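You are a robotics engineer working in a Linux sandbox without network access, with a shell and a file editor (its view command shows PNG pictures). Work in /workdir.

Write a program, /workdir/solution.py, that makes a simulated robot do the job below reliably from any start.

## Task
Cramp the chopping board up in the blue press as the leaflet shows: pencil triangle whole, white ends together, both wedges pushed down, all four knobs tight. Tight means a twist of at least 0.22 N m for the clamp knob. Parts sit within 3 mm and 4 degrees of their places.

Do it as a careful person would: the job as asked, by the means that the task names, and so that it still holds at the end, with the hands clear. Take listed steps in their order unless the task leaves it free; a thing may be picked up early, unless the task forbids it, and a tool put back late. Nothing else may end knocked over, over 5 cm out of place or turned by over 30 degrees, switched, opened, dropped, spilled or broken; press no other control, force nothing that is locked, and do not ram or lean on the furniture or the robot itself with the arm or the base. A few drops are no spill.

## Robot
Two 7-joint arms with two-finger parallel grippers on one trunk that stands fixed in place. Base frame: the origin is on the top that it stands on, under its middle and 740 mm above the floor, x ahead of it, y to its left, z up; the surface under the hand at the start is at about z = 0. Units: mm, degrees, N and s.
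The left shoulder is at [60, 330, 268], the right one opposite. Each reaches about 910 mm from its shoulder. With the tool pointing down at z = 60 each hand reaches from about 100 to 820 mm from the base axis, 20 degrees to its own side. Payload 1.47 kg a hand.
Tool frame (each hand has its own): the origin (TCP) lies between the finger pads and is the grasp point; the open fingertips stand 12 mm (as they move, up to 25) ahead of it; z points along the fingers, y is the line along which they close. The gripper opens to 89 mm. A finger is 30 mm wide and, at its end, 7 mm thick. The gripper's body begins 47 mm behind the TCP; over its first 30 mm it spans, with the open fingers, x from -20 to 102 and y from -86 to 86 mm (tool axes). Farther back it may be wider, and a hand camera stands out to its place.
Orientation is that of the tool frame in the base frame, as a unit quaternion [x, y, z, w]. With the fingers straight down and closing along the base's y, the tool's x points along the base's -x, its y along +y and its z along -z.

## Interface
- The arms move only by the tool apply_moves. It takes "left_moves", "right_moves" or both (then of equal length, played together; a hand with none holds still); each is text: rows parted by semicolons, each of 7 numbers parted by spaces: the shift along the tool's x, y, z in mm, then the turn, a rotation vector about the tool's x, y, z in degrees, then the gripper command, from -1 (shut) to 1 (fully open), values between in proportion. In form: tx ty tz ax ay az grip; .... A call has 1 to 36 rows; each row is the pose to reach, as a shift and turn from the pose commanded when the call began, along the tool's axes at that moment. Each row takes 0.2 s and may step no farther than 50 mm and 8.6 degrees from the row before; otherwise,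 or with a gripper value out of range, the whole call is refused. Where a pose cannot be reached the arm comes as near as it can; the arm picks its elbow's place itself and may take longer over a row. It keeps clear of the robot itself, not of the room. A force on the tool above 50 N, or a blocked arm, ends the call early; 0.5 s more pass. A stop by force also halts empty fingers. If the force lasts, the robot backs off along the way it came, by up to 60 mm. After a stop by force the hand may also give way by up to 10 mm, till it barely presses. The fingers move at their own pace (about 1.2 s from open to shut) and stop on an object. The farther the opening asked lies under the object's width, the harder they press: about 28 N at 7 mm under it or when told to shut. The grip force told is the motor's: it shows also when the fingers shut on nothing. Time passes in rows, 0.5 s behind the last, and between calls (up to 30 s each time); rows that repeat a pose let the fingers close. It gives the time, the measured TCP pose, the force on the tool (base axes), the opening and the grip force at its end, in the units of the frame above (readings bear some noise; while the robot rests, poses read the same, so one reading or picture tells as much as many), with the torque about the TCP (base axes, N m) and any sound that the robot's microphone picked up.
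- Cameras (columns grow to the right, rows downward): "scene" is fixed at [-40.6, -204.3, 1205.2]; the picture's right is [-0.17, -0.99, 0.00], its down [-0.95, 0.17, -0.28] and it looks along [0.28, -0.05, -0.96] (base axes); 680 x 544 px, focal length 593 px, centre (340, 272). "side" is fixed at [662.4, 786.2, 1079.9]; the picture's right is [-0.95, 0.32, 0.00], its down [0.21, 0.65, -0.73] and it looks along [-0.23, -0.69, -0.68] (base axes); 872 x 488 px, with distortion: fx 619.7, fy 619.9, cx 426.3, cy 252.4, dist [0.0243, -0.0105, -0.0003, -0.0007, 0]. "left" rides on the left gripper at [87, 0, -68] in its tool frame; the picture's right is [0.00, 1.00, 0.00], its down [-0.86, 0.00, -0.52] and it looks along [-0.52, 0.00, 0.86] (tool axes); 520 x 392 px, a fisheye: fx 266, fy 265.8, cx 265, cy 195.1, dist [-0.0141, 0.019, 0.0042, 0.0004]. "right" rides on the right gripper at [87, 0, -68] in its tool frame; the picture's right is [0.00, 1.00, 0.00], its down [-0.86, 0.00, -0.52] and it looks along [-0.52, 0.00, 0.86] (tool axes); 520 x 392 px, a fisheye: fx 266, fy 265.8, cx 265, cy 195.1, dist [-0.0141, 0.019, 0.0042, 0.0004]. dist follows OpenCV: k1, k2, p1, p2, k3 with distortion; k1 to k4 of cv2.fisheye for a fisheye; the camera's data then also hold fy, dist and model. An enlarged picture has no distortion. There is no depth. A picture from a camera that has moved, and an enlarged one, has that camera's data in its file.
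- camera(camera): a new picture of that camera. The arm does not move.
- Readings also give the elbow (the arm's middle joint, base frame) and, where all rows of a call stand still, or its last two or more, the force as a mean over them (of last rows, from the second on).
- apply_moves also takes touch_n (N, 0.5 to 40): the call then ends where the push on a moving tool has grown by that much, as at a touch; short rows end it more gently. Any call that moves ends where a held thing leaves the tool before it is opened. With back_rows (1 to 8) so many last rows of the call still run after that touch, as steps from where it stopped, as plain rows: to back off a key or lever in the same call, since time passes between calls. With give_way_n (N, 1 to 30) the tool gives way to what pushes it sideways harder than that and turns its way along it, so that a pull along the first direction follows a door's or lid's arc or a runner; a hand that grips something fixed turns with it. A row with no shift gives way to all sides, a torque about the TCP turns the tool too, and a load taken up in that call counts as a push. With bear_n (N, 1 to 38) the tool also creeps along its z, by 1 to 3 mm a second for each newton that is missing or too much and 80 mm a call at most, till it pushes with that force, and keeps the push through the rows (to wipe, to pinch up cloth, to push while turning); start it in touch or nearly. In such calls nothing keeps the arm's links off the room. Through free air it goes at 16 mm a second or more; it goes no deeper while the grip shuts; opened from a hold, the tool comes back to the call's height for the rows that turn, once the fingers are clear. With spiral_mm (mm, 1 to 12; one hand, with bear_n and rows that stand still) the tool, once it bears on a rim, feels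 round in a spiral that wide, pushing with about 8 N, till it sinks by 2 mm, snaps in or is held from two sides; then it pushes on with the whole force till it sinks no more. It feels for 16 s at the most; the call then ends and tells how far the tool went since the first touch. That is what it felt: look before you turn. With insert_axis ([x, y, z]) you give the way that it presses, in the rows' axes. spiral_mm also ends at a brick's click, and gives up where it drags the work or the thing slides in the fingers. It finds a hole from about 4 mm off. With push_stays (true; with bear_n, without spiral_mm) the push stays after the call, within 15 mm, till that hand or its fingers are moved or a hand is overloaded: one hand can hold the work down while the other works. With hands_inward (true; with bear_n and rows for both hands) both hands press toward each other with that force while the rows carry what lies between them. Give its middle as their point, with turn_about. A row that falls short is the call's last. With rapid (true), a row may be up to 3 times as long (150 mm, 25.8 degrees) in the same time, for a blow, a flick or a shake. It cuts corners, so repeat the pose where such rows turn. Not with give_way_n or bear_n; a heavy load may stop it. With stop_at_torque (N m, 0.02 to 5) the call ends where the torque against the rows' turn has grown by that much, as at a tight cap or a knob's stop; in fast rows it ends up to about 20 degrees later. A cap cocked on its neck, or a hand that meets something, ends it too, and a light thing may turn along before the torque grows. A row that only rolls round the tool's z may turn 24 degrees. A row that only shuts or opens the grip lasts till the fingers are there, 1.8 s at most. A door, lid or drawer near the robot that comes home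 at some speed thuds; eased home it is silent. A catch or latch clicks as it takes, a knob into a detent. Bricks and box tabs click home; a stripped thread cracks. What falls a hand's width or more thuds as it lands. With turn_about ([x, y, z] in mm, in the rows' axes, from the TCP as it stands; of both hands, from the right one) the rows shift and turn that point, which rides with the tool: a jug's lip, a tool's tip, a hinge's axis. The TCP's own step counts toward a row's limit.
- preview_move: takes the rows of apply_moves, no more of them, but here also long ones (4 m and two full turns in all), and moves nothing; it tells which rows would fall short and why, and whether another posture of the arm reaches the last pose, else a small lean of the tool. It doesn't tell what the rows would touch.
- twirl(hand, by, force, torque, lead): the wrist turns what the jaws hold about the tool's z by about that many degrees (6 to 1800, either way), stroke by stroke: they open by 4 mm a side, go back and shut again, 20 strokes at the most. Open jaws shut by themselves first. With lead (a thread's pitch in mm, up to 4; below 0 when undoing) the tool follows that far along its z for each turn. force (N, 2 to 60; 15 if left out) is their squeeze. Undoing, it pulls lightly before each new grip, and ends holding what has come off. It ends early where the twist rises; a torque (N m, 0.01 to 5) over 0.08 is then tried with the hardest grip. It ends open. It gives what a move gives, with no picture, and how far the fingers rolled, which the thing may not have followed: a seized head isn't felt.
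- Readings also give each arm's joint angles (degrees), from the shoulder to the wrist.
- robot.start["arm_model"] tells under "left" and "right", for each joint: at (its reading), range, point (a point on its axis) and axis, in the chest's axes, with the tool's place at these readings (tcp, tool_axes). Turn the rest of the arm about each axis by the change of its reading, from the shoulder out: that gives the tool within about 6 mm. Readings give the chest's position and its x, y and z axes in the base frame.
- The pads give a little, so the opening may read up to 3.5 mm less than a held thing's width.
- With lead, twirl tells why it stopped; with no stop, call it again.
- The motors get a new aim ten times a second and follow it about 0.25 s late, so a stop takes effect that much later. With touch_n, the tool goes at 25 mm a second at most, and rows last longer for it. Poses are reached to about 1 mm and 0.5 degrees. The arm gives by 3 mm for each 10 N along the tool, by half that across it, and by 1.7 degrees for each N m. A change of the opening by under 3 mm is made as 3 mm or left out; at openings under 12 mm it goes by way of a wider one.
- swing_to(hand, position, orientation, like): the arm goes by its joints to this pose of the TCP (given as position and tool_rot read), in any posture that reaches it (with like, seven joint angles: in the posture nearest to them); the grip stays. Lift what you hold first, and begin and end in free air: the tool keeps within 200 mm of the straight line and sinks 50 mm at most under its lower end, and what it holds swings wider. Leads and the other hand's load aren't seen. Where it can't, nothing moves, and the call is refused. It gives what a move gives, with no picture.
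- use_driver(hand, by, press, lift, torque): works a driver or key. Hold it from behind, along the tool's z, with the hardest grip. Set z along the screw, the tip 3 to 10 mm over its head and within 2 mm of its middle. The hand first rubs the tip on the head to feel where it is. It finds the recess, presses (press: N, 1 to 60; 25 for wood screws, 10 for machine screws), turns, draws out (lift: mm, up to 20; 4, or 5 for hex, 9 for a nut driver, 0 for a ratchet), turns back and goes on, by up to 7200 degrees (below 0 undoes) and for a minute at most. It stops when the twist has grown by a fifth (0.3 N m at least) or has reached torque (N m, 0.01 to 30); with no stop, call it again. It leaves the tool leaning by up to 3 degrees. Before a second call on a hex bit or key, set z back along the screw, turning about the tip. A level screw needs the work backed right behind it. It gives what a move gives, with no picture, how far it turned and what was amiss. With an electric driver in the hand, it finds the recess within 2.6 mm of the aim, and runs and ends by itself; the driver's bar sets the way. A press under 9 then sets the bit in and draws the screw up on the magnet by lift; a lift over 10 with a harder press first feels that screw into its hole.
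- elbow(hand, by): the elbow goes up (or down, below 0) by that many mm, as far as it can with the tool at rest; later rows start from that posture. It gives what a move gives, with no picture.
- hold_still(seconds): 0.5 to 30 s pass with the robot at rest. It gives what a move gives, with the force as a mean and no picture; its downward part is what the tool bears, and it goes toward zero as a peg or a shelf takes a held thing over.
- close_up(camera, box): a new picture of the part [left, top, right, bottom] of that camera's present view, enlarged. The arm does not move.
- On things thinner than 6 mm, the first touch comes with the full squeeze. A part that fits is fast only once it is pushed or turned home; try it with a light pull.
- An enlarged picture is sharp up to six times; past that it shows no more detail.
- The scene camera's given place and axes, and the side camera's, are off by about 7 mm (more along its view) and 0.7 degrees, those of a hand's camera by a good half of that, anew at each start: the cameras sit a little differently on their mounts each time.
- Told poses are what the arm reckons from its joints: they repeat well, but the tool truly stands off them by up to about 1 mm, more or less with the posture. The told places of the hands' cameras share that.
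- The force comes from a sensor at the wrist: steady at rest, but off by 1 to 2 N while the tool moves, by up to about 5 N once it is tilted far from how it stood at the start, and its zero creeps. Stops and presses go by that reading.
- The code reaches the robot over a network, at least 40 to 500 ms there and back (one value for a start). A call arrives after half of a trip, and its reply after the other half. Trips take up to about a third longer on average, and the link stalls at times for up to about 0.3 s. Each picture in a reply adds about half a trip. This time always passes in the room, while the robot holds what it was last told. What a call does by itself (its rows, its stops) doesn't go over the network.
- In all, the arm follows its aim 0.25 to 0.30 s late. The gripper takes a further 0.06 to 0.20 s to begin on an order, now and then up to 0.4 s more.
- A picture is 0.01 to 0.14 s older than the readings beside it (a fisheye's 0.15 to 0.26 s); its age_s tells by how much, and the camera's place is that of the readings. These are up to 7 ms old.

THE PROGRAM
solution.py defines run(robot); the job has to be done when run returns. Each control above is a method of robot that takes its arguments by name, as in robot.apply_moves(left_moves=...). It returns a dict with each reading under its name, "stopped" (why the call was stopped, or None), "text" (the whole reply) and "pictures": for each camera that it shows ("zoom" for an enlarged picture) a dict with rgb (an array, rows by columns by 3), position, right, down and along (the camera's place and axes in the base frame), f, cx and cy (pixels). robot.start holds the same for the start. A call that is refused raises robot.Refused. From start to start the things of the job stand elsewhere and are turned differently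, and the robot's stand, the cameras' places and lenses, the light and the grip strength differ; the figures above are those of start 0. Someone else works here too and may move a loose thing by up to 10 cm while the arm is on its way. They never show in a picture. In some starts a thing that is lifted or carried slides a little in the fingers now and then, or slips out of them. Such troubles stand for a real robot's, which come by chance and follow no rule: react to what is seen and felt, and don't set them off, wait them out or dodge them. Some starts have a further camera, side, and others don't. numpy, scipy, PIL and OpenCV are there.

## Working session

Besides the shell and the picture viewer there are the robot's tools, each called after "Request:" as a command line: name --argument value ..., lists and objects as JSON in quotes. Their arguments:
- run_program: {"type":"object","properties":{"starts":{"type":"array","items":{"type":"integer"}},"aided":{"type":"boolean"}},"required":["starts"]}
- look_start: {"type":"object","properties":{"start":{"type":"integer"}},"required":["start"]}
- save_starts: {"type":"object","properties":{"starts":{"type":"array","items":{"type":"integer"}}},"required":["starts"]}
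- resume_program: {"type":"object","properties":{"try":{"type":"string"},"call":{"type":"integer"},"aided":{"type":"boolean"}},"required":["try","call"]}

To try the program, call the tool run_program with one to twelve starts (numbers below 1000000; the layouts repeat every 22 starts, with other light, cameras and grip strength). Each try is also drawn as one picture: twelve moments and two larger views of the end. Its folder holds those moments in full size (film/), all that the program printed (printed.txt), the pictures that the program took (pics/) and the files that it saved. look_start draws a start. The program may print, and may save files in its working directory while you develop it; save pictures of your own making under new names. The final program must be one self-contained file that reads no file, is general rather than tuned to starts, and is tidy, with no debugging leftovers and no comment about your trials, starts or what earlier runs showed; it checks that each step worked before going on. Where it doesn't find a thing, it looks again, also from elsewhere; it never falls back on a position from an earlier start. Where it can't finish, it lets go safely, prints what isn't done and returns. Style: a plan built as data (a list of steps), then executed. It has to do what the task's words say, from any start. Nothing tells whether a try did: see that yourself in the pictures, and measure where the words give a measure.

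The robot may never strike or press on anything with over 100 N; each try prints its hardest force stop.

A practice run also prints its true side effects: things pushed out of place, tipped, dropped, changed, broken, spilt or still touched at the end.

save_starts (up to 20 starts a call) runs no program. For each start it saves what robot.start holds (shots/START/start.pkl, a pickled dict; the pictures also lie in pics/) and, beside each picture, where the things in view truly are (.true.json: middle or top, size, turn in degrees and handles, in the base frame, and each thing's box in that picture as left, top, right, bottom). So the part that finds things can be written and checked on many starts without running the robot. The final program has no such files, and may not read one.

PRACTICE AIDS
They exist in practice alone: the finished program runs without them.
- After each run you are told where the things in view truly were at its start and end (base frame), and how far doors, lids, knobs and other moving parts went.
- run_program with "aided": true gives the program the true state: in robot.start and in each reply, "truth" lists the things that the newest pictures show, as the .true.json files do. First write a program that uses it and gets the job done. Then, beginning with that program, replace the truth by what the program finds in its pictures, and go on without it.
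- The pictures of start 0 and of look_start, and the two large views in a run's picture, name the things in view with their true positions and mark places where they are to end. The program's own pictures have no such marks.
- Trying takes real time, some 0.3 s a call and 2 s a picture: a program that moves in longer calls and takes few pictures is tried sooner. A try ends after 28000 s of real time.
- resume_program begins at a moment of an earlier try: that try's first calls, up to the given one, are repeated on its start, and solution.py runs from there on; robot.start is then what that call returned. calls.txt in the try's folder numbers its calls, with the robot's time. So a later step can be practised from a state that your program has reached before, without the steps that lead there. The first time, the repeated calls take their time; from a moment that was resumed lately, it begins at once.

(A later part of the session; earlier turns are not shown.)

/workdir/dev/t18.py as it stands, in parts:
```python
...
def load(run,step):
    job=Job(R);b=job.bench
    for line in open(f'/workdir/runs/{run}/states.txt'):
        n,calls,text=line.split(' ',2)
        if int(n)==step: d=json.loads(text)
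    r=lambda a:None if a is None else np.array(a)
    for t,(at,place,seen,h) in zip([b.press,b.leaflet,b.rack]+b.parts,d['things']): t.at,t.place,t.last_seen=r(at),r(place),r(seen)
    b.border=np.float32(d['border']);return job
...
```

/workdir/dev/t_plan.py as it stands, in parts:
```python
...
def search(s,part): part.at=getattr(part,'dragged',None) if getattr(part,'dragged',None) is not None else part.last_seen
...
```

```bash
cd /workdir; sed -n 315,415p runs/034_start32/printed.txt | cut -c1-210
```

```text
#270 t554 >> pick_up(right wedge(491.4,176.3,30.0 y132.2 t0.0) G[5.8 (491.4,176.3,67.1 y132.2 t0.0) o50])
#271   travel(right (491.4,176.3,97.1 y132.2 t0.0)) -> None err[ 1.1 -0.   0.8] q[ 44.  47.   8.  70.  -6.  63. -79.]
#272   grip(right 50.00) -> None | (492.3,176.2,97.7 y132.2 t0.0) f[-0.5  0.  -0.1] m[ 0 -7 -2] w49.6
#273   feel(right (491.4,176.3,67.1 y132.2 t0.0) 5 5) -> False | (491.1,176.4,67.0 y132.2 t0.0) f[-0.5  0.1 -0.3] m[-4 -8 -2] w49.6
#274   grip(right 0) -> None | (491.1,176.3,66.9 y132.2 t0.0) f[-0.5 -0.1 -0.1] m[-3 -6 -1] w30.0
#277   travel(right (348.9,-412.7,142.5 y-90.0 t4.8)) -> None err[-0.3  0.6  0.6] q[  4. -28. -23. 156.  -8.  52.  79.]
#278   look(right) ->  pic49
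       check_hold Fit[s0.74 seen0.56 [-1.1  0.2 -1.3 -0.3  0. ]]
#278   check_hold(right) -> None hold(-1.3,0.2,35.6 y0.0 t0.3)[-0.   0.3 -0. ]
#280   feel(right (349.0,-409.2,88.3 y-90.0 t4.4) 4 2) -> True | (348.9,-409.9,99.2 y-89.7 t3.9) f[-0.4 -1.5  0.3] m[-9 -2 -3] w30.0 part(33.7,-137.7,63.7 y-89.7 t4.2)
#281   shift(right [-0.5  0.1 -2.5]) -> None | (348.8,-410.4,99.1 y-89.6 t4.2) f[-3.  -0.7  5.5] m[-8  9  0] w30.0 part(33.7,-138.0,63.7 y-89.6 t4.5)
#282   shift(right [-0.9  0.7 -2.5]) -> None | (348.7,-410.2,98.7 y-89.8 t4.1) f[-3.2 -1.7 10.2] m[-11   8   0] w30.0 part(33.7,-137.9,63.2 y-89.7 t4.5)
#283   shift(right [-0.9  0.4 -2.5]) -> None | (349.1,-409.9,97.0 y-89.7 t4.1) f[-2.1 -2.1 10.8] m[-13   0  -2] w30.0 part(34.3,-137.6,61.5 y-89.7 t4.4)
#284   shift(right [-1.   0.3 -2.5]) -> None | (348.6,-409.9,94.9 y-89.7 t4.0) f[-0.6 -2.  10.3] m[-10 -11  -3] w30.0 part(33.9,-137.7,59.4 y-89.7 t4.3)
#285   shift(right [-0.3  0.4 -2.5]) -> None | (349.0,-409.6,92.9 y-89.9 t4.5) f[-0.3 -2.2 11.4] m[-12  -7  -4] w30.0 part(34.2,-137.1,57.5 y-89.9 t4.8)
#286   shift(right [-0.5  0.3 -2.5]) -> None | (349.2,-410.0,91.8 y-90.1 t4.5) f[-1.6 -2.  14.4] m[ -6  -3 -10] w30.0 part(34.4,-137.5,56.4 y-90.0 t4.8)
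#287   shift(right [-0.9  0.6 -1.4]) -> None | (349.1,-409.5,91.4 y-90.1 t4.5) f[-1.7 -3.2 17.2] m[-4  2 -8] w30.0 part(34.3,-137.0,56.0 y-90.0 t4.8)
#288   shift(right [-0.9  0.1 -1.4]) -> None | (348.9,-409.5,91.2 y-90.1 t4.5) f[ 1.1 -2.7 16.3] m[-4 -5 -9] w30.0 part(34.2,-137.0,55.8 y-90.0 t4.8)
#289   shift(right [-0.2  0.2 -1.4]) -> None | (349.0,-409.5,90.0 y-89.9 t4.7) f[ 0.2 -2.7 19. ] m[ 3 -3 -7] w30.0 part(34.3,-136.9,54.6 y-89.9 t5.0)
#290   shift(right [-0.4  0.3 -1.4]) -> None | (349.0,-409.5,89.3 y-89.9 t4.5) f[ 0.8 -4.  19.1] m[ 4 -5 -6] w30.0 part(34.4,-137.0,53.9 y-89.9 t4.8)
#291   shift(right [-0.3  0.1 -1.4]) -> None | (348.9,-409.2,87.3 y-89.9 t4.6) f[ 0.8 -3.7 18.8] m[-3 -4 -5] w30.0 part(34.4,-136.6,51.9 y-89.9 t4.9)
#292   shift(right [-0.2  0.1 -1.4]) -> None | (348.8,-409.5,86.6 y-89.9 t4.6) f[ 0.7 -4.2 19.2] m[ 0 -4 -5] w30.0 part(34.3,-136.9,51.2 y-89.9 t4.9)
#293   shift(right [ 6.9 -3.2 10.6]) -> None | (349.1,-409.7,86.4 y-89.9 t4.7) f[-0.1 -0.9 -0.2] m[  0 -23 -12] w30.0 part(34.2,-137.0,51.0 y-89.9 t5.0)
#294   grip(right 40.00) -> None | (349.2,-409.6,86.4 y-90.0 t4.4) f[-0.5 -0.1 -0.2] m[ 0 -6 -2] w40.1
#295 t594 ===== 11 drive the front wedge {'x': -34} real686
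#295 t594 >> fetch(wedge)
#297   travel(right (581.4,4.9,136.3 y68.9 t20.0)) -> None err[-0.4  0.2 -0.6] q[ 33.  25.  -3. 105.  24.  37. -56.]
#298   look(right) ->  pic50
#298   locate(right wedge(602.4,59.5,30.0 y68.9 t0.0) 68.94) -> True wedge(601.7,60.3,30.0 y68.2 t0.0)
#298 t601 >> pick_up(right wedge(601.7,60.3,30.0 y68.2 t0.0) G[5.9 (601.7,60.3,67.1 y68.2 t0.0) o50])
#299   travel(right (601.7,60.3,97.1 y68.2 t0.0)) -> None err[-0.9  0.4  0.3] q[ 42.  47.  -9.  70.   7.  64. -36.]
#300   grip(right 50.00) -> None | (600.8,60.7,97.5 y68.5 t0.2) f[-0.4 -0.2 -0.2] m[ 1 -5 -2] w49.6
#301   feel(right (601.7,60.3,67.1 y68.2 t0.0) 5 5) -> False | (602.2,59.8,66.9 y68.5 t0.2) f[-0.5 -0.3 -0.2] m[ 2 -7 -1] w49.6
#302   grip(right 0) -> None | (602.2,59.8,67.0 y68.2 t0.2) f[-0.5 -0.4 -0.1] m[ 4 -7 -1] w30.0
    elbow {'hand': 'right', 'by': 250} [-6.7, -44.3, -18.5, 166.4, -9.9, 58.4, 75.2]
#306   travel(right (280.9,-412.4,142.6 y-90.0 t4.8)) -> None err[-0.2 -0.1  0. ] q[ -7. -44. -18. 166. -10.  58.  75.]
#307   look(right) ->  pic51
       check_hold Fit[s0.78 seen0.54 [-0.9  0.3 -0.8 -0.   0. ]]
#307   check_hold(right) -> None hold(-0.7,0.3,36.2 y0.0 t0.0)[ 0.  0. -0.]
#309   feel(right (281.1,-408.7,88.9 y-90.0 t4.8) 4 2) -> True | (281.3,-409.4,97.8 y-90.0 t4.7) f[-0.5  0.8  0.6] m[-2 -7 -6] w30.0 part(-33.9,-137.4,61.8 y-90.0 t4.7)
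#310   shift(right [-0.7  0.2 -2.5]) -> None | (281.3,-409.8,97.7 y-89.9 t5.0) f[-0.9  3.   5.3] m[20 -4 -2] w30.0 part(-33.8,-137.5,61.7 y-89.9 t5.0)
#311   shift(right [-0.8  1.  -2.4]) -> None | (281.3,-409.4,97.7 y-90.0 t4.7) f[-3.5  0.6 12.1] m[ 2  7 -5] w30.0 part(-33.8,-137.4,61.7 y-90.0 t4.7)
#312   shift(right [-1.3  0.3 -2.5]) -> None | (281.1,-409.7,96.0 y-89.9 t4.5) f[-1.   0.  11.1] m[ -4 -11  -2] w30.0 part(-33.8,-137.8,60.0 y-89.9 t4.5)
#313   shift(right [-0.6  0.5 -2.5]) -> None | (281.0,-409.5,93.9 y-89.9 t4.5) f[ 0.4 -0.1 11.6] m[ -2 -18  -2] w30.0 part(-33.8,-137.6,57.9 y-89.9 t4.5)
#314   shift(right [-0.3  0.5 -2.5]) -> None | (280.5,-409.0,90.7 y-89.9 t4.4) f[-0.1 -0.9 10.5] m[-11 -15  -3] w30.0 part(-34.3,-137.2,54.7 y-89.9 t4.4)
#315   shift(right [-0.   0.1 -2.5]) -> None | (280.3,-409.2,88.8 y-90.1 t4.4) f[-0.2 -1.  11.9] m[ -5 -12  -3] w30.0 part(-34.5,-137.4,52.8 y-90.0 t4.4)
#316   shift(right [ 0.1  0.3 -1.9]) -> None | (280.5,-409.0,87.9 y-90.2 t4.4) f[-2.3 -2.7 14.1] m[-9 -2 -7] w30.0 part(-34.3,-137.2,51.9 y-90.2 t4.4)
#317   shift(right [-0.5 -0.1 -1.4]) -> None | (280.2,-409.0,87.1 y-90.2 t4.7) f[-1.2 -0.4 15.3] m[ 8 -3 -6] w30.0 part(-34.6,-137.0,51.1 y-90.2 t4.7)
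#318   shift(right [ 3.1 -2.3  7.5]) -> None | (280.3,-408.9,87.1 y-90.2 t4.7) f[ 1.2 -2.2 -0.9] m[ -6 -26  -9] w30.0 part(-34.5,-136.9,51.1 y-90.2 t4.7)
#319   grip(right 40.00) -> None | (279.6,-408.6,86.9 y-90.2 t4.9) f[-0.9 -0.4  0.2] m[  3 -12  -2] w40.1
#320 t637 ===== 12 push both wedges down {} real741
#320 t637 >> push_down(wedge(280.9,-404.9,50.9 y-90.0 t4.8))
#321   travel(right (280.9,-411.9,135.1 y-90.0 t4.8)) -> None err[-0.4  0.2  0.1] q[ -8. -44. -18. 168.  -9.  57.  75.]
#322   grip(right 0) -> None | (280.6,-411.7,135.3 y-90.1 t4.7) f[-0.8 -0.2  0.2] m[  0 -11  -2] w0.0
#323   feel(right (280.9,-408.8,97.2 y-90.0 t4.8) 2 1.50) -> True | (280.6,-410.4,106.0 y-90.1 t4.7) f[-0.5 -0.2  0.3] m[ 0 -6 -1] w0.0
#324   shift(right [ 0.2  0.8 -1.8]) -> None | (281.1,-410.1,105.9 y-90.0 t4.5) f[-1.3 -1.1  4.2] m[-7 -4 -1] w0.0
#325   shift(right [-0.3  0.5 -1.7]) -> None | (281.2,-410.1,106.1 y-90.0 t4.5) f[-2.6 -0.6  7. ] m[-6 -2 -1] w0.0
#326   shift(right [-0.7  0.6 -1.9]) -> None | (281.4,-410.0,105.9 y-90.1 t4.3) f[-2.1 -1.9 10.2] m[-11  -3  -2] w0.0
#327   shift(right [-0.7  0.3 -1.7]) -> None | (281.8,-410.0,105.0 y-90.1 t4.4) f[-3.4 -1.8 13.9] m[-6  3 -2] w0.0
#328   shift(right [-1.2  0.4 -1.4]) -> None | (281.5,-410.0,104.8 y-90.1 t4.5) f[-1.2 -1.8 15. ] m[-5 -3  0] w0.0
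#329   shift(right [-0.6  0.5 -1.4]) -> None | (281.3,-410.1,104.5 y-90.1 t4.5) f[-1.8 -2.2 16.2] m[2 1 1] w0.0
#330   shift(right [ 4.  -2.8  8.4]) -> None | (281.2,-409.9,104.5 y-90.0 t4.7) f[-1.1 -0.8  0.7] m[  4 -12  -2] w0.0
#331   push_down(wedge(280.9,-404.9,50.9 y-90.0 t4.8)) -> -0.71 
    elbow {'hand': 'right', 'by': 250} [-27.9, -28.4, -14.6, 152.9, 9.1, 67.9, -134.2]
#334   travel(right (280.8,-463.4,166.3 y90.0 t20.0)) -> None err[ 0.2  0.7 -0.3] q[ -28.  -28.  -15.  153.    9.   68. -134.]
#335   look(right) ->  pic52
#335   inspect(wedge(280.9,-404.9,50.9 y-90.0 t4.8) (-34.0,-136.5,50.9 y-90.0 t4.8) 0.35) -> None [-0.8 -0.7  0.   0. ] sup 1.00 1.00 0.79 0.76 0.35 0.41 0.36
#335 t665 >> push_down(wedge(348.9,-404.9,50.9 y-90.0 t4.8))
    elbow {'hand': 'right', 'by': 250} [-45.6, -27.4, 27.2, 156.3, 21.6, 52.1, 54.9]
#338   travel(right (348.9,-411.9,135.1 y-90.0 t4.8)) -> None err[ 0.2 -0.4 -0.5] q[-46. -27.  27. 156.  22.  52.  55.]
#339   grip(right 0) -> None | (349.2,-412.4,134.8 y-90.0 t5.0) f[-0.5 -0.4  0.3] m[ 4 -6 -2] w0.0
#340   feel(right (348.9,-408.8,97.2 y-90.0 t4.8) 2 1.50) -> True | (349.1,-410.5,108.5 y-90.0 t4.6) f[-0.5 -0.5  0.4] m[ 2 -6 -1] w0.0
#341   shift(right [-0.2  0.8 -2.4]) -> None | (349.2,-410.6,108.5 y-90.1 t4.4) f[-0.7 -1.4  4. ] m[-4 -6 -2] w0.0
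#342   shift(right [-0.3  0.7 -2.5]) -> None | (349.4,-410.5,108.4 y-90.2 t4.2) f[-4.2 -3.4 10.9] m[-13   0  -2] w0.0
#343   shift(right [-1.1  0.4 -2.5]) -> None | (349.6,-410.7,108.4 y-90.2 t4.1) f[-2.9 -3.2 13.5] m[-16   0  -3] w0.0
#344   shift(right [-1.   0.6 -2.5]) -> None | (349.7,-411.1,106.9 y-90.2 t4.0) f[-2.8 -4.2 15.6] m[-18   7  -2] w0.0
#345   shift(right [-1.   0.8 -2.4]) -> None | (349.4,-410.8,106.0 y-90.2 t3.9) f[-2.  -6.2 18.1] m[-24   0   1] w0.0
#346   shift(right [-0.7  0.2 -1.9]) -> None | (349.3,-411.0,105.1 y-90.1 t4.0) f[ 0.  -6.4 19.6] m[-15  -2  -2] w0.0
#347   shift(right [-0.2  0.4 -1.4]) -> None | (349.4,-410.8,104.6 y-90.1 t3.9) f[-2.1 -7.6 21.9] m[-21  -1   3] w0.0
#348   shift(right [-0.7  0.  -1.4]) -> None | (349.3,-411.5,102.5 y-90.2 t4.1) f[-0.8 -8.3 20.3] m[ 4 -5  0] w0.0
#349   shift(right [ 5.4 -4.8 10.9]) -> None | (349.2,-411.0,102.5 y-90.1 t4.6) f[-0.5 -0.3  0. ] m[ 2 -7 -1] w0.0
#350   push_down(wedge(348.9,-404.9,50.9 y-90.0 t4.8)) -> -2.71 
#351   travel(right (290.4,-404.9,166.3 y-0.0 t20.0)) -> None err[ 0.2 -0.1 -0.9] q[-24. -70.  -1. 180.   9.  52. -29.]
#352   look(right) ->  pic53
#352   inspect(wedge(348.9,-404.9,50.9 y-90.0 t4.8) (34.0,-136.5,50.9 y-90.0 t4.8) 0.35) -> None [ 0.2 -1.   0.   0. ] sup 1.00 1.00 0.62 0.79 0.45 0.37 0.37
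#352 t695 >> push_down(wedge(280.0,-405.6,50.9 y-90.1 t4.8))
    elbow {'hand': 'right', 'by': 250} [-41.1, -43.5, 18.4, 166.9, 19.4, 58.8, 51.8]
#354   travel(right (280.9,-411.9,135.1 y-90.0 t4.8)) -> None err[-0.4  0.   0.5] q[-41. -44.  18. 167.  19.  59.  52.]
#355   grip(right 0) -> None | (280.5,-412.0,135.8 y-90.2 t4.5) f[-0.7 -0.5  0.1] m[ 5 -9 -2] w0.0
#357   feel(right (280.9,-408.8,97.2 y-90.0 t4.8) 2 1.50) -> True | (281.0,-409.4,104.5 y-89.9 t4.9) f[-0.9 -0.4  0.1] m[  3 -12  -2] w0.0
#358   shift(right [0. 0. 0.]) -> None | (281.1,-409.4,104.5 y-89.9 t4.9) f[-0.7 -0.4  0.1] m[  2 -10  -2] w0.0
#359   push_down(wedge(280.0,-405.6,50.9 y-90.1 t4.8)) -> -0.71 
#359 t710 >> push_down(wedge(349.0,-405.9,50.9 y-90.0 t4.8))
#360   travel(right (348.9,-411.9,135.1 y-90.0 t4.8)) -> None err[ 0.8  0.1 -0.2] q[-42. -27.  24. 156.  19.  51.  57.]
#361   grip(right 0) -> None | (349.4,-411.9,134.9 y-89.9 t4.6) f[-0.8 -0.4 -0.1] m[  3 -10  -2] w0.0
#363   feel(right (348.9,-408.8,97.2 y-90.0 t4.8) 2 1.50) -> True | (349.0,-408.7,102.9 y-89.9 t4.6) f[-0.7  0.1  0.9] m[ 5 -8 -1] w0.0
#364   shift(right [0. 0. 0.]) -> None | (349.0,-408.7,102.9 y-89.9 t4.6) f[-0.4 -0.3 -0.1] m[ 2 -6 -2] w0.0
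#365   push_down(wedge(349.0,-405.9,50.9 y-90.0 t4.8)) -> -2.31 
#365 t722 ===== 13 put on the back bar {'x': 75.0, 'pitch': 0} real850
#365 t722 >> fetch(bar pitch=0)
#366   travel(right (232.1,-766.0,267.3 y6.7 t20.0)) -> None err[-2.4  0.2 -1.1] q[-49.  -4. -28. 117.  20.  66. -91.]
```

```bash
cd /workdir; for d in runs/034_start* runs/031_start*; do echo "$d: $(grep -o 'push_down(wedge([0-9.,-]* y[-0-9.]* t[0-9.]*)) -> [-0-9.]*' $d/printed.txt | awk '{print $NF}' | tr '\n' ' ')"; done; grep -n -B4 -A8 '!!' runs/034_start57/printed.txt | cut -c1-200 | head -150
```

```text
runs/034_start23: -1.31 -1.01 -1.21 -1.01 -1.41 -0.81 -1.21 -1.01 
runs/034_start26: -1.81 -1.01 -1.71 -0.81 -1.81 -0.71 -2.11 -0.81 
runs/034_start28: -0.91 -0.81 -1.11 -0.91 -0.91 -1.11 -1.01 -0.91 
runs/034_start31: -0.41 -0.81 -0.51 -0.81 -0.61 -0.81 -0.51 -0.81 
runs/034_start32: -0.71 -2.71 -0.71 -2.31 -0.61 -2.41 -0.71 -2.51 
runs/034_start39: -1.41 -1.61 -1.21 -1.81 -1.31 -1.81 -1.21 -1.81 
runs/034_start40: -1.31 -0.51 -1.31 -0.81 -1.21 -0.71 -1.21 -0.91 
runs/034_start41: -0.61 -1.21 -0.71 -1.01 -0.61 -1.21 -0.51 -1.41 
runs/034_start46: -0.91 -1.01 -0.91 -1.11 -0.81 -1.21 -1.01 -1.11 
runs/034_start57: -0.61 -0.61 -0.71 -0.61 -0.81 -0.61 -0.61 -0.61 
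runs/031_start22: -0.81 -0.91 -1.31 -0.81 -0.91 -1.01 -1.21 -0.91 
runs/031_start25: -0.91 -1.41 -1.01 -1.61 -0.81 -1.41 -0.71 -1.41 
runs/031_start27: -0.81 -0.51 -0.91 -0.81 -0.61 -0.61 -1.01 -0.91 
runs/031_start29: -1.21 -1.11 -0.91 -1.21 
runs/031_start30: -0.61 -1.51 -0.61 -1.61 
runs/031_start33: -0.71 -0.61 -0.71 -0.71 -0.91 -0.61 -0.61 -0.41 
runs/031_start34: -1.21 -0.51 -1.11 -0.51 -1.01 -0.51 -1.41 -0.81 
runs/031_start36: -1.81 -0.81 -1.51 -0.91 -1.71 -0.81 -1.91 -0.91 
runs/031_start37: -0.41 -1.11 -0.61 -1.11 -0.51 -0.91 -0.51 -1.11 
runs/031_start38: -0.71 -0.91 -1.01 -0.91 -0.81 -1.01 -0.81 -0.91 
649-#600   travel(right (280.9,241.5,136.3 y161.9 t20.0)) -> None err[0.3 0.1 0.5] q[  55.   35.    9.   84.   16.   65. -106.]
650-#601   look(right) ->  pic66
651-#601   locate(right knob(225.3,259.7,15.0 y26.9 t0.0) -18.12) -> True knob(225.6,258.4,15.0 y26.9 t0.0)
652-#601 t1228 >> pick_up(right knob(225.6,258.4,15.0 y26.9 t0.0) G[4.2 (228.4,257.5,40.8 y-18.1 t0.0) o54])
653:!!TROUBLE the right arm fell short of its aim
654-#603 t1235 >> recover()
655:!!TROUBLE the right arm fell short of its aim
656:!!TROUBLE the right arm fell short of its aim
657-    swing_to {'hand': 'right', 'position': [358.259746902544, 95.95906303027573, 360.0], 'orientation': [0.9888925676560135, -0.14863206126101047, -9.10108890369849e-18, 6.055220588402721e-17], 'l
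658-#606   unwind(right (358.3,96.0,360.0 y-17.1 t0.0)) -> None [55.  9.  0. 84. -0. 87. 72.]
659-#606 t1239 ===== 22 start a knob on its stud {'x': -75.0, 'y': -172.0} real1406
660-#606 t1239 >> fetch(knob)
661-#608   travel(right (264.2,236.7,136.3 y-153.1 t20.0)) -> None err[-0.8 -0.   0.2] q[  45.   50.   36.   65.  -12.   86. -131.]
662-#609   look(right) ->  pic67
663-#609   locate(right knob(225.6,258.4,15.0 y26.9 t0.0) 26.88) -> True knob(226.9,259.1,15.0 y27.7 t0.0)
664-#609 t1248 >> pick_up(right knob(226.9,259.1,15.0 y27.7 t0.0) G[2.1 (231.0,257.8,40.8 y27.7 t0.0) o46])
665:!!TROUBLE the right arm has no clear way
666-#609 t1248 >> recover()
667-#610   grip(right 95.80) -> None | (263.3,236.7,136.5 y-153.1 t20.1) f[-0.5 -0.2  1.9] m[  5 -13  -1] w88.8
668-#611 t1252 ===== 22 start a knob on its stud {'x': -75.0, 'y': -172.0} real1417
669-#611 t1252 >> fetch(knob)
670-#612   travel(right (282.8,241.7,136.3 y162.7 t20.0)) -> None err[ 0.4  0.2 -0.3] q[ 40.  39.  30.  84.   1.  64. -99.]
671-#613   look(right) ->  pic68
672-#613   locate(right knob(226.9,259.1,15.0 y27.7 t0.0) 72.72) -> True knob(225.8,257.7,15.0 y27.7 t0.0)
673-#613 t1254 >> pick_up(right knob(225.8,257.7,15.0 y27.7 t0.0) G[1.4 (227.7,257.1,40.8 y72.7 t0.0) o42])
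674:!!TROUBLE the right arm fell short of its aim
675-#614 t1259 >> recover()
676-#616 t1264 ===== 22 start a knob on its stud {'x': -75.0, 'y': -172.0} real1427
677-#616 t1264 >> fetch(knob)
678-#617   travel(right (282.9,270.6,136.3 y-167.3 t20.0)) -> None err[ 0.2 -0.3 -0.9] q[  65.   53.   -2.   52.   17.   88. -132.]
679-#618   look(right) ->  pic69
680-#618   locate(right knob(225.8,257.7,15.0 y27.7 t0.0) -77.27) -> True knob(225.9,258.0,15.0 y27.7 t0.0)
681-#618 t1270 >> pick_up(right knob(225.9,258.0,15.0 y27.7 t0.0) G[0.8 (229.5,255.8,40.8 y-77.3 t0.0) o46])
682-    elbow {'hand': 'right', 'by': 250} [78.4, 30.4, -6.0, 86.0, 3.5, 63.9, 145.3]
```

```bash
cd /workdir; python3 - <<'E'
import json,numpy as np
T=json.load(open('truth.json'))
for s,l in T.items():
    for t in l:
        c=np.array(t['centre'][:2]); d=np.linalg.norm(c-(60,330))
        if d<290: print(s,t['name'],np.round(c),round(d),round(t['yaw']))
E
for d in runs/03[14]_start*; do grep -H -E '>> (rearrange|pick_up)' $d/printed.txt | python3 -c "
import sys,re,math
for l in sys.stdin:
    m=re.search(r'pick_up\((\w+) ([a-z 0-9]+)\(.*G\[([-0-9.]+) \(([-0-9.]+),([-0-9.]+),',l)
    if m:
        x,y=float(m[4]),float(m[5]); d=math.hypot(x-60,y-330)
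        if d<270: print(l.split('/')[1],m[1],m[2],m[3],x,y,round(d))
"; done
```

```text
0 marked stave [247. 131.] 273 -90
0 clamping bar [297. 191.] 275 -2
0 red wedge [327. 264.] 275 -160
1 marked stave [266. 171.] 260 -102
1 clamping bar [325. 257.] 275 179
2 marked stave [241. 125.] 273 -85
2 clamping bar [279. 205.] 252 0
2 red wedge [291. 266.] 240 -51
4 red wedge [318. 274.] 264 82
5 marked stave [195. 136.] 236 -98
6 marked stave [241. 129.] 270 -88
8 marked stave [248. 122.] 280 -90
8 clamping bar [294. 193.] 271 0
8 clamp knob [291. 282.] 236 -116
9 marked stave [211. 125.] 255 -91
9 red wedge [325. 249.] 277 -94
10 marked stave [264. 150.] 272 -74
11 marked stave [256. 126.] 283 -92
12 marked stave [234. 117.] 275 -89
12 clamping bar [264. 206.] 239 5
13 clamp knob [226. 259.] 181 51
14 marked stave [241. 215.] 214 -88
15 marked stave [298. 198.] 272 -106
17 red wedge [290. 309.] 231 -132
031_start22 right stave 4 4.5 226.6 131.6 259
031_start27 right stave 4 5.8 215.6 132.7 251
031_start34 right bar 5.8 274.2 207.7 247
031_start36 right stave 4 5.9 260.4 215.4 231
034_start26 right wedge 6.0 319.8 273.7 266
034_start31 right stave 4 5.9 231.2 125.6 267
034_start39 right wedge 6.0 290.7 308.4 232
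034_start46 right wedge 5.9 290.8 264.9 240
034_start46 right bar 5.8 289.6 204.6 262
034_start57 right knob 4.2 228.4 257.5 183
034_start57 right knob 2.1 231.0 257.8 186
034_start57 right knob 1.4 227.7 257.1 183
034_start57 right knob 0.8 229.5 255.8 185
```

```bash
cd /workdir; ls runs | grep -E 'start(13|35|57)$'; ls runs | sed 's/.*start//' | sort -n | uniq | tr '\n' ' '; echo; sed -n 640,700p runs/034_start57/printed.txt | cut -c1-190; sed -n '600,620p' runs/034_start57/calls.txt | cut -c1-250
```

```text
025_start13
026_start35
034_start57
0 1 2 3 4 5 6 7 8 9 10 11 12 13 14 15 16 17 18 19 22 23 24 25 26 27 28 29 30 31 32 33 34 35 36 37 38 39 40 41 46 57 
#591   roll(right -214.85 24) -> False | (239.9,-97.6,115.3 y117.3 t0.2) f[-0.7 -0.1  0.4] m[-1 -7 -1] w44.4
#593   feel(right (240.3,-97.7,114.9 y117.0 t0.0) 5) -> False | (239.5,-98.0,115.0 y117.2 t0.1) f[-0.5 -0.5  0.7] m[ 6 -4 -3] w44.4
#594   grip(right 0) -> None | (240.0,-97.9,115.1 y117.2 t0.4) f[1.8 0.8 0.3] m[ 0 -4 -1] w34.8
#595   roll(right 129.60 24 stop_at_torque=0.09) -> False | (240.0,-97.9,114.7 y-12.6 t0.3) f[-1.1  0.1  0.6] m[ 2 -7  0] w34.8
#595   wind(knob(240.3,-97.7,87.0 y0.0 t0.0) 5.66 24) -> False 
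#596   grip(right 45) -> None | (240.0,-97.8,114.6 y-12.6 t0.3) f[-0.7 -0.2  0.6] m[ 1 -8 -1] w44.4
#597 t1219 ===== 22 start a knob on its stud {'x': -75.0, 'y': -172.0} real1389
#597 t1219 >> fetch(knob)
    elbow {'hand': 'right', 'by': 250} [49.2, -30.3, 3.0, 157.6, 1.9, 52.5, 63.3]
#600   travel(right (280.9,241.5,136.3 y161.9 t20.0)) -> None err[0.3 0.1 0.5] q[  55.   35.    9.   84.   16.   65. -106.]
#601   look(right) ->  pic66
#601   locate(right knob(225.3,259.7,15.0 y26.9 t0.0) -18.12) -> True knob(225.6,258.4,15.0 y26.9 t0.0)
#601 t1228 >> pick_up(right knob(225.6,258.4,15.0 y26.9 t0.0) G[4.2 (228.4,257.5,40.8 y-18.1 t0.0) o54])
!!TROUBLE the right arm fell short of its aim
#603 t1235 >> recover()
!!TROUBLE the right arm fell short of its aim
!!TROUBLE the right arm fell short of its aim
    swing_to {'hand': 'right', 'position': [358.259746902544, 95.95906303027573, 360.0], 'orientation': [0.9888925676560135, -0.14863206126101047, -9.10108890369849e-18, 6.055220588402721e-1
#606   unwind(right (358.3,96.0,360.0 y-17.1 t0.0)) -> None [55.  9.  0. 84. -0. 87. 72.]
#606 t1239 ===== 22 start a knob on its stud {'x': -75.0, 'y': -172.0} real1406
#606 t1239 >> fetch(knob)
#608   travel(right (264.2,236.7,136.3 y-153.1 t20.0)) -> None err[-0.8 -0.   0.2] q[  45.   50.   36.   65.  -12.   86. -131.]
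#609   look(right) ->  pic67
#609   locate(right knob(225.6,258.4,15.0 y26.9 t0.0) 26.88) -> True knob(226.9,259.1,15.0 y27.7 t0.0)
#609 t1248 >> pick_up(right knob(226.9,259.1,15.0 y27.7 t0.0) G[2.1 (231.0,257.8,40.8 y27.7 t0.0) o46])
!!TROUBLE the right arm has no clear way
#609 t1248 >> recover()
#610   grip(right 95.80) -> None | (263.3,236.7,136.5 y-153.1 t20.1) f[-0.5 -0.2  1.9] m[  5 -13  -1] w88.8
#611 t1252 ===== 22 start a knob on its stud {'x': -75.0, 'y': -172.0} real1417
#611 t1252 >> fetch(knob)
#612   travel(right (282.8,241.7,136.3 y162.7 t20.0)) -> None err[ 0.4  0.2 -0.3] q[ 40.  39.  30.  84.   1.  64. -99.]
#613   look(right) ->  pic68
#613   locate(right knob(226.9,259.1,15.0 y27.7 t0.0) 72.72) -> True knob(225.8,257.7,15.0 y27.7 t0.0)
#613 t1254 >> pick_up(right knob(225.8,257.7,15.0 y27.7 t0.0) G[1.4 (227.7,257.1,40.8 y72.7 t0.0) o42])
!!TROUBLE the right arm fell short of its aim
#614 t1259 >> recover()
#616 t1264 ===== 22 start a knob on its stud {'x': -75.0, 'y': -172.0} real1427
#616 t1264 >> fetch(knob)
#617   travel(right (282.9,270.6,136.3 y-167.3 t20.0)) -> None err[ 0.2 -0.3 -0.9] q[  65.   53.   -2.   52.   17.   88. -132.]
#618   look(right) ->  pic69
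#618   locate(right knob(225.8,257.7,15.0 y27.7 t0.0) -77.27) -> True knob(225.9,258.0,15.0 y27.7 t0.0)
#618 t1270 >> pick_up(right knob(225.9,258.0,15.0 y27.7 t0.0) G[0.8 (229.5,255.8,40.8 y-77.3 t0.0) o46])
    elbow {'hand': 'right', 'by': 250} [78.4, 30.4, -6.0, 86.0, 3.5, 63.9, 145.3]
#621   travel(right (229.5,255.8,166.8 y-77.3 t0.0)) -> None err[ 0.9  0.2 -0.9] q[ 78.  30.  -6.  86.   4.  64. 145.]
#622   grip(right 46.00) -> None | (230.1,255.9,166.0 y-73.6 t0.2) f[-0.6 -0.5  0.4] m[ 6 -5 -2] w46.4
#624   feel(right (229.5,255.8,40.8 y-77.3 t0.0) 5 5) -> False | (229.8,255.2,40.5 y-77.1 t0.3) f[-0.6 -0.7  0.5] m[ 7 -6 -2] w46.4
#625   grip(right 0) -> None | (229.8,255.3,40.6 y-77.2 t0.5) f[-0.6 -0.6  0.8] m[ 6 -6 -2] w34.4
    elbow {'hand': 'right', 'by': 250} [-16.1, -55.4, -16.1, 171.0, -15.0, 64.0, -137.0]
#629   travel(right (238.7,-438.7,147.6 y118.2 t0.0)) -> None err[ 1.3 -0.5 -0.7] q[ -16.  -55.  -16.  171.  -15.   64. -137.]
#630   look(right) ->  pic70
       check_hold Fit[s0.83 seen0.72 [-1.4 -0.3 -1.2  0.8  0. ]]
#630   check_hold(right) -> None hold(-4.7,-0.3,24.4 y0.0 t0.8)[-0.  -0.8 -0. ]
#631   travel(right (238.2,-437.2,129.3 y118.2 t0.8)) -> None err[-0.8 -0.5  0.5] q[ -17.  -55.  -17.  174.  -16.   61. -137.]
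#632   feel(right (238.2,-437.2,112.3 y118.2 t0.8) 3 1.50) -> True | (237.9,-437.3,120.2 y118.3 t0.9) f[-0.2 -0.6  0.7] m[ 3  2 -2] w34.4 part(-75.3,-172.2,95.9 y118.3 t0.1)
#633   bear(right 4) -> False | (237.9,-437.3,120.2 y118.3 t0.8) f[-2.5  1.2  5.8] m[ 7  7 -1] w34.4 part(-75.3,-172.1,95.9 y118.3 t0.0)
#636   feel(right (234.9,-441.9,125.1 y178.1 t0.8) 7 1) -> True | (234.9,-441.9,119.1 y177.9 t0.8) f[ 0.3 -1.1  0.4] m[ 1 -2 -4] w34.4 part(-75.4,-172.7,94.8 y177.9 t0.1)
#637   grip(right 44.40) -> None | (235.0,-440.7,119.0 y178.4 t0.8) f[-0.4 -0.4  0.4] m[ 3 -1 -1] w44.4
#637 t1320 ===== 23 run the knob down {'x': -75.0, 'y': -172.0} real1481
#637 t1320 >> wind(knob(240.4,-441.7,87.0 y0.0 t0.0) 5.66 24)
#638   grip(right 45) -> None | (235.0,-440.8,119.0 y178.4 t0.8) f[-0.4 -0.5  0.3] m[ 3 -1 -1] w44.4
#639   roll(right -299.26 24) -> False | (235.1,-441.0,118.9 y117.6 t1.0) f[-0.6 -0.7  0.5] m[ 8 -3 -1] w44.4
600 1228.3 s apply_moves
601 1228.4 s camera
602 1234.0 s apply_moves
603 1235.4 s apply_moves
604 1236.3 s apply_moves
605 1237.1 s apply_moves
606 1238.8 s swing_to
607 1244.6 s apply_moves
608 1248.2 s apply_moves
609 1248.4 s camera
610 1250.0 s apply_moves
611 1251.5 s apply_moves
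612 1254.4 s apply_moves
613 1254.5 s camera
614 1258.8 s apply_moves
615 1260.9 s apply_moves
616 1263.8 s apply_moves
617 1269.5 s apply_moves
618 1269.6 s camera
619 1275.8 s apply_moves
620 1280.2 s apply_moves
```

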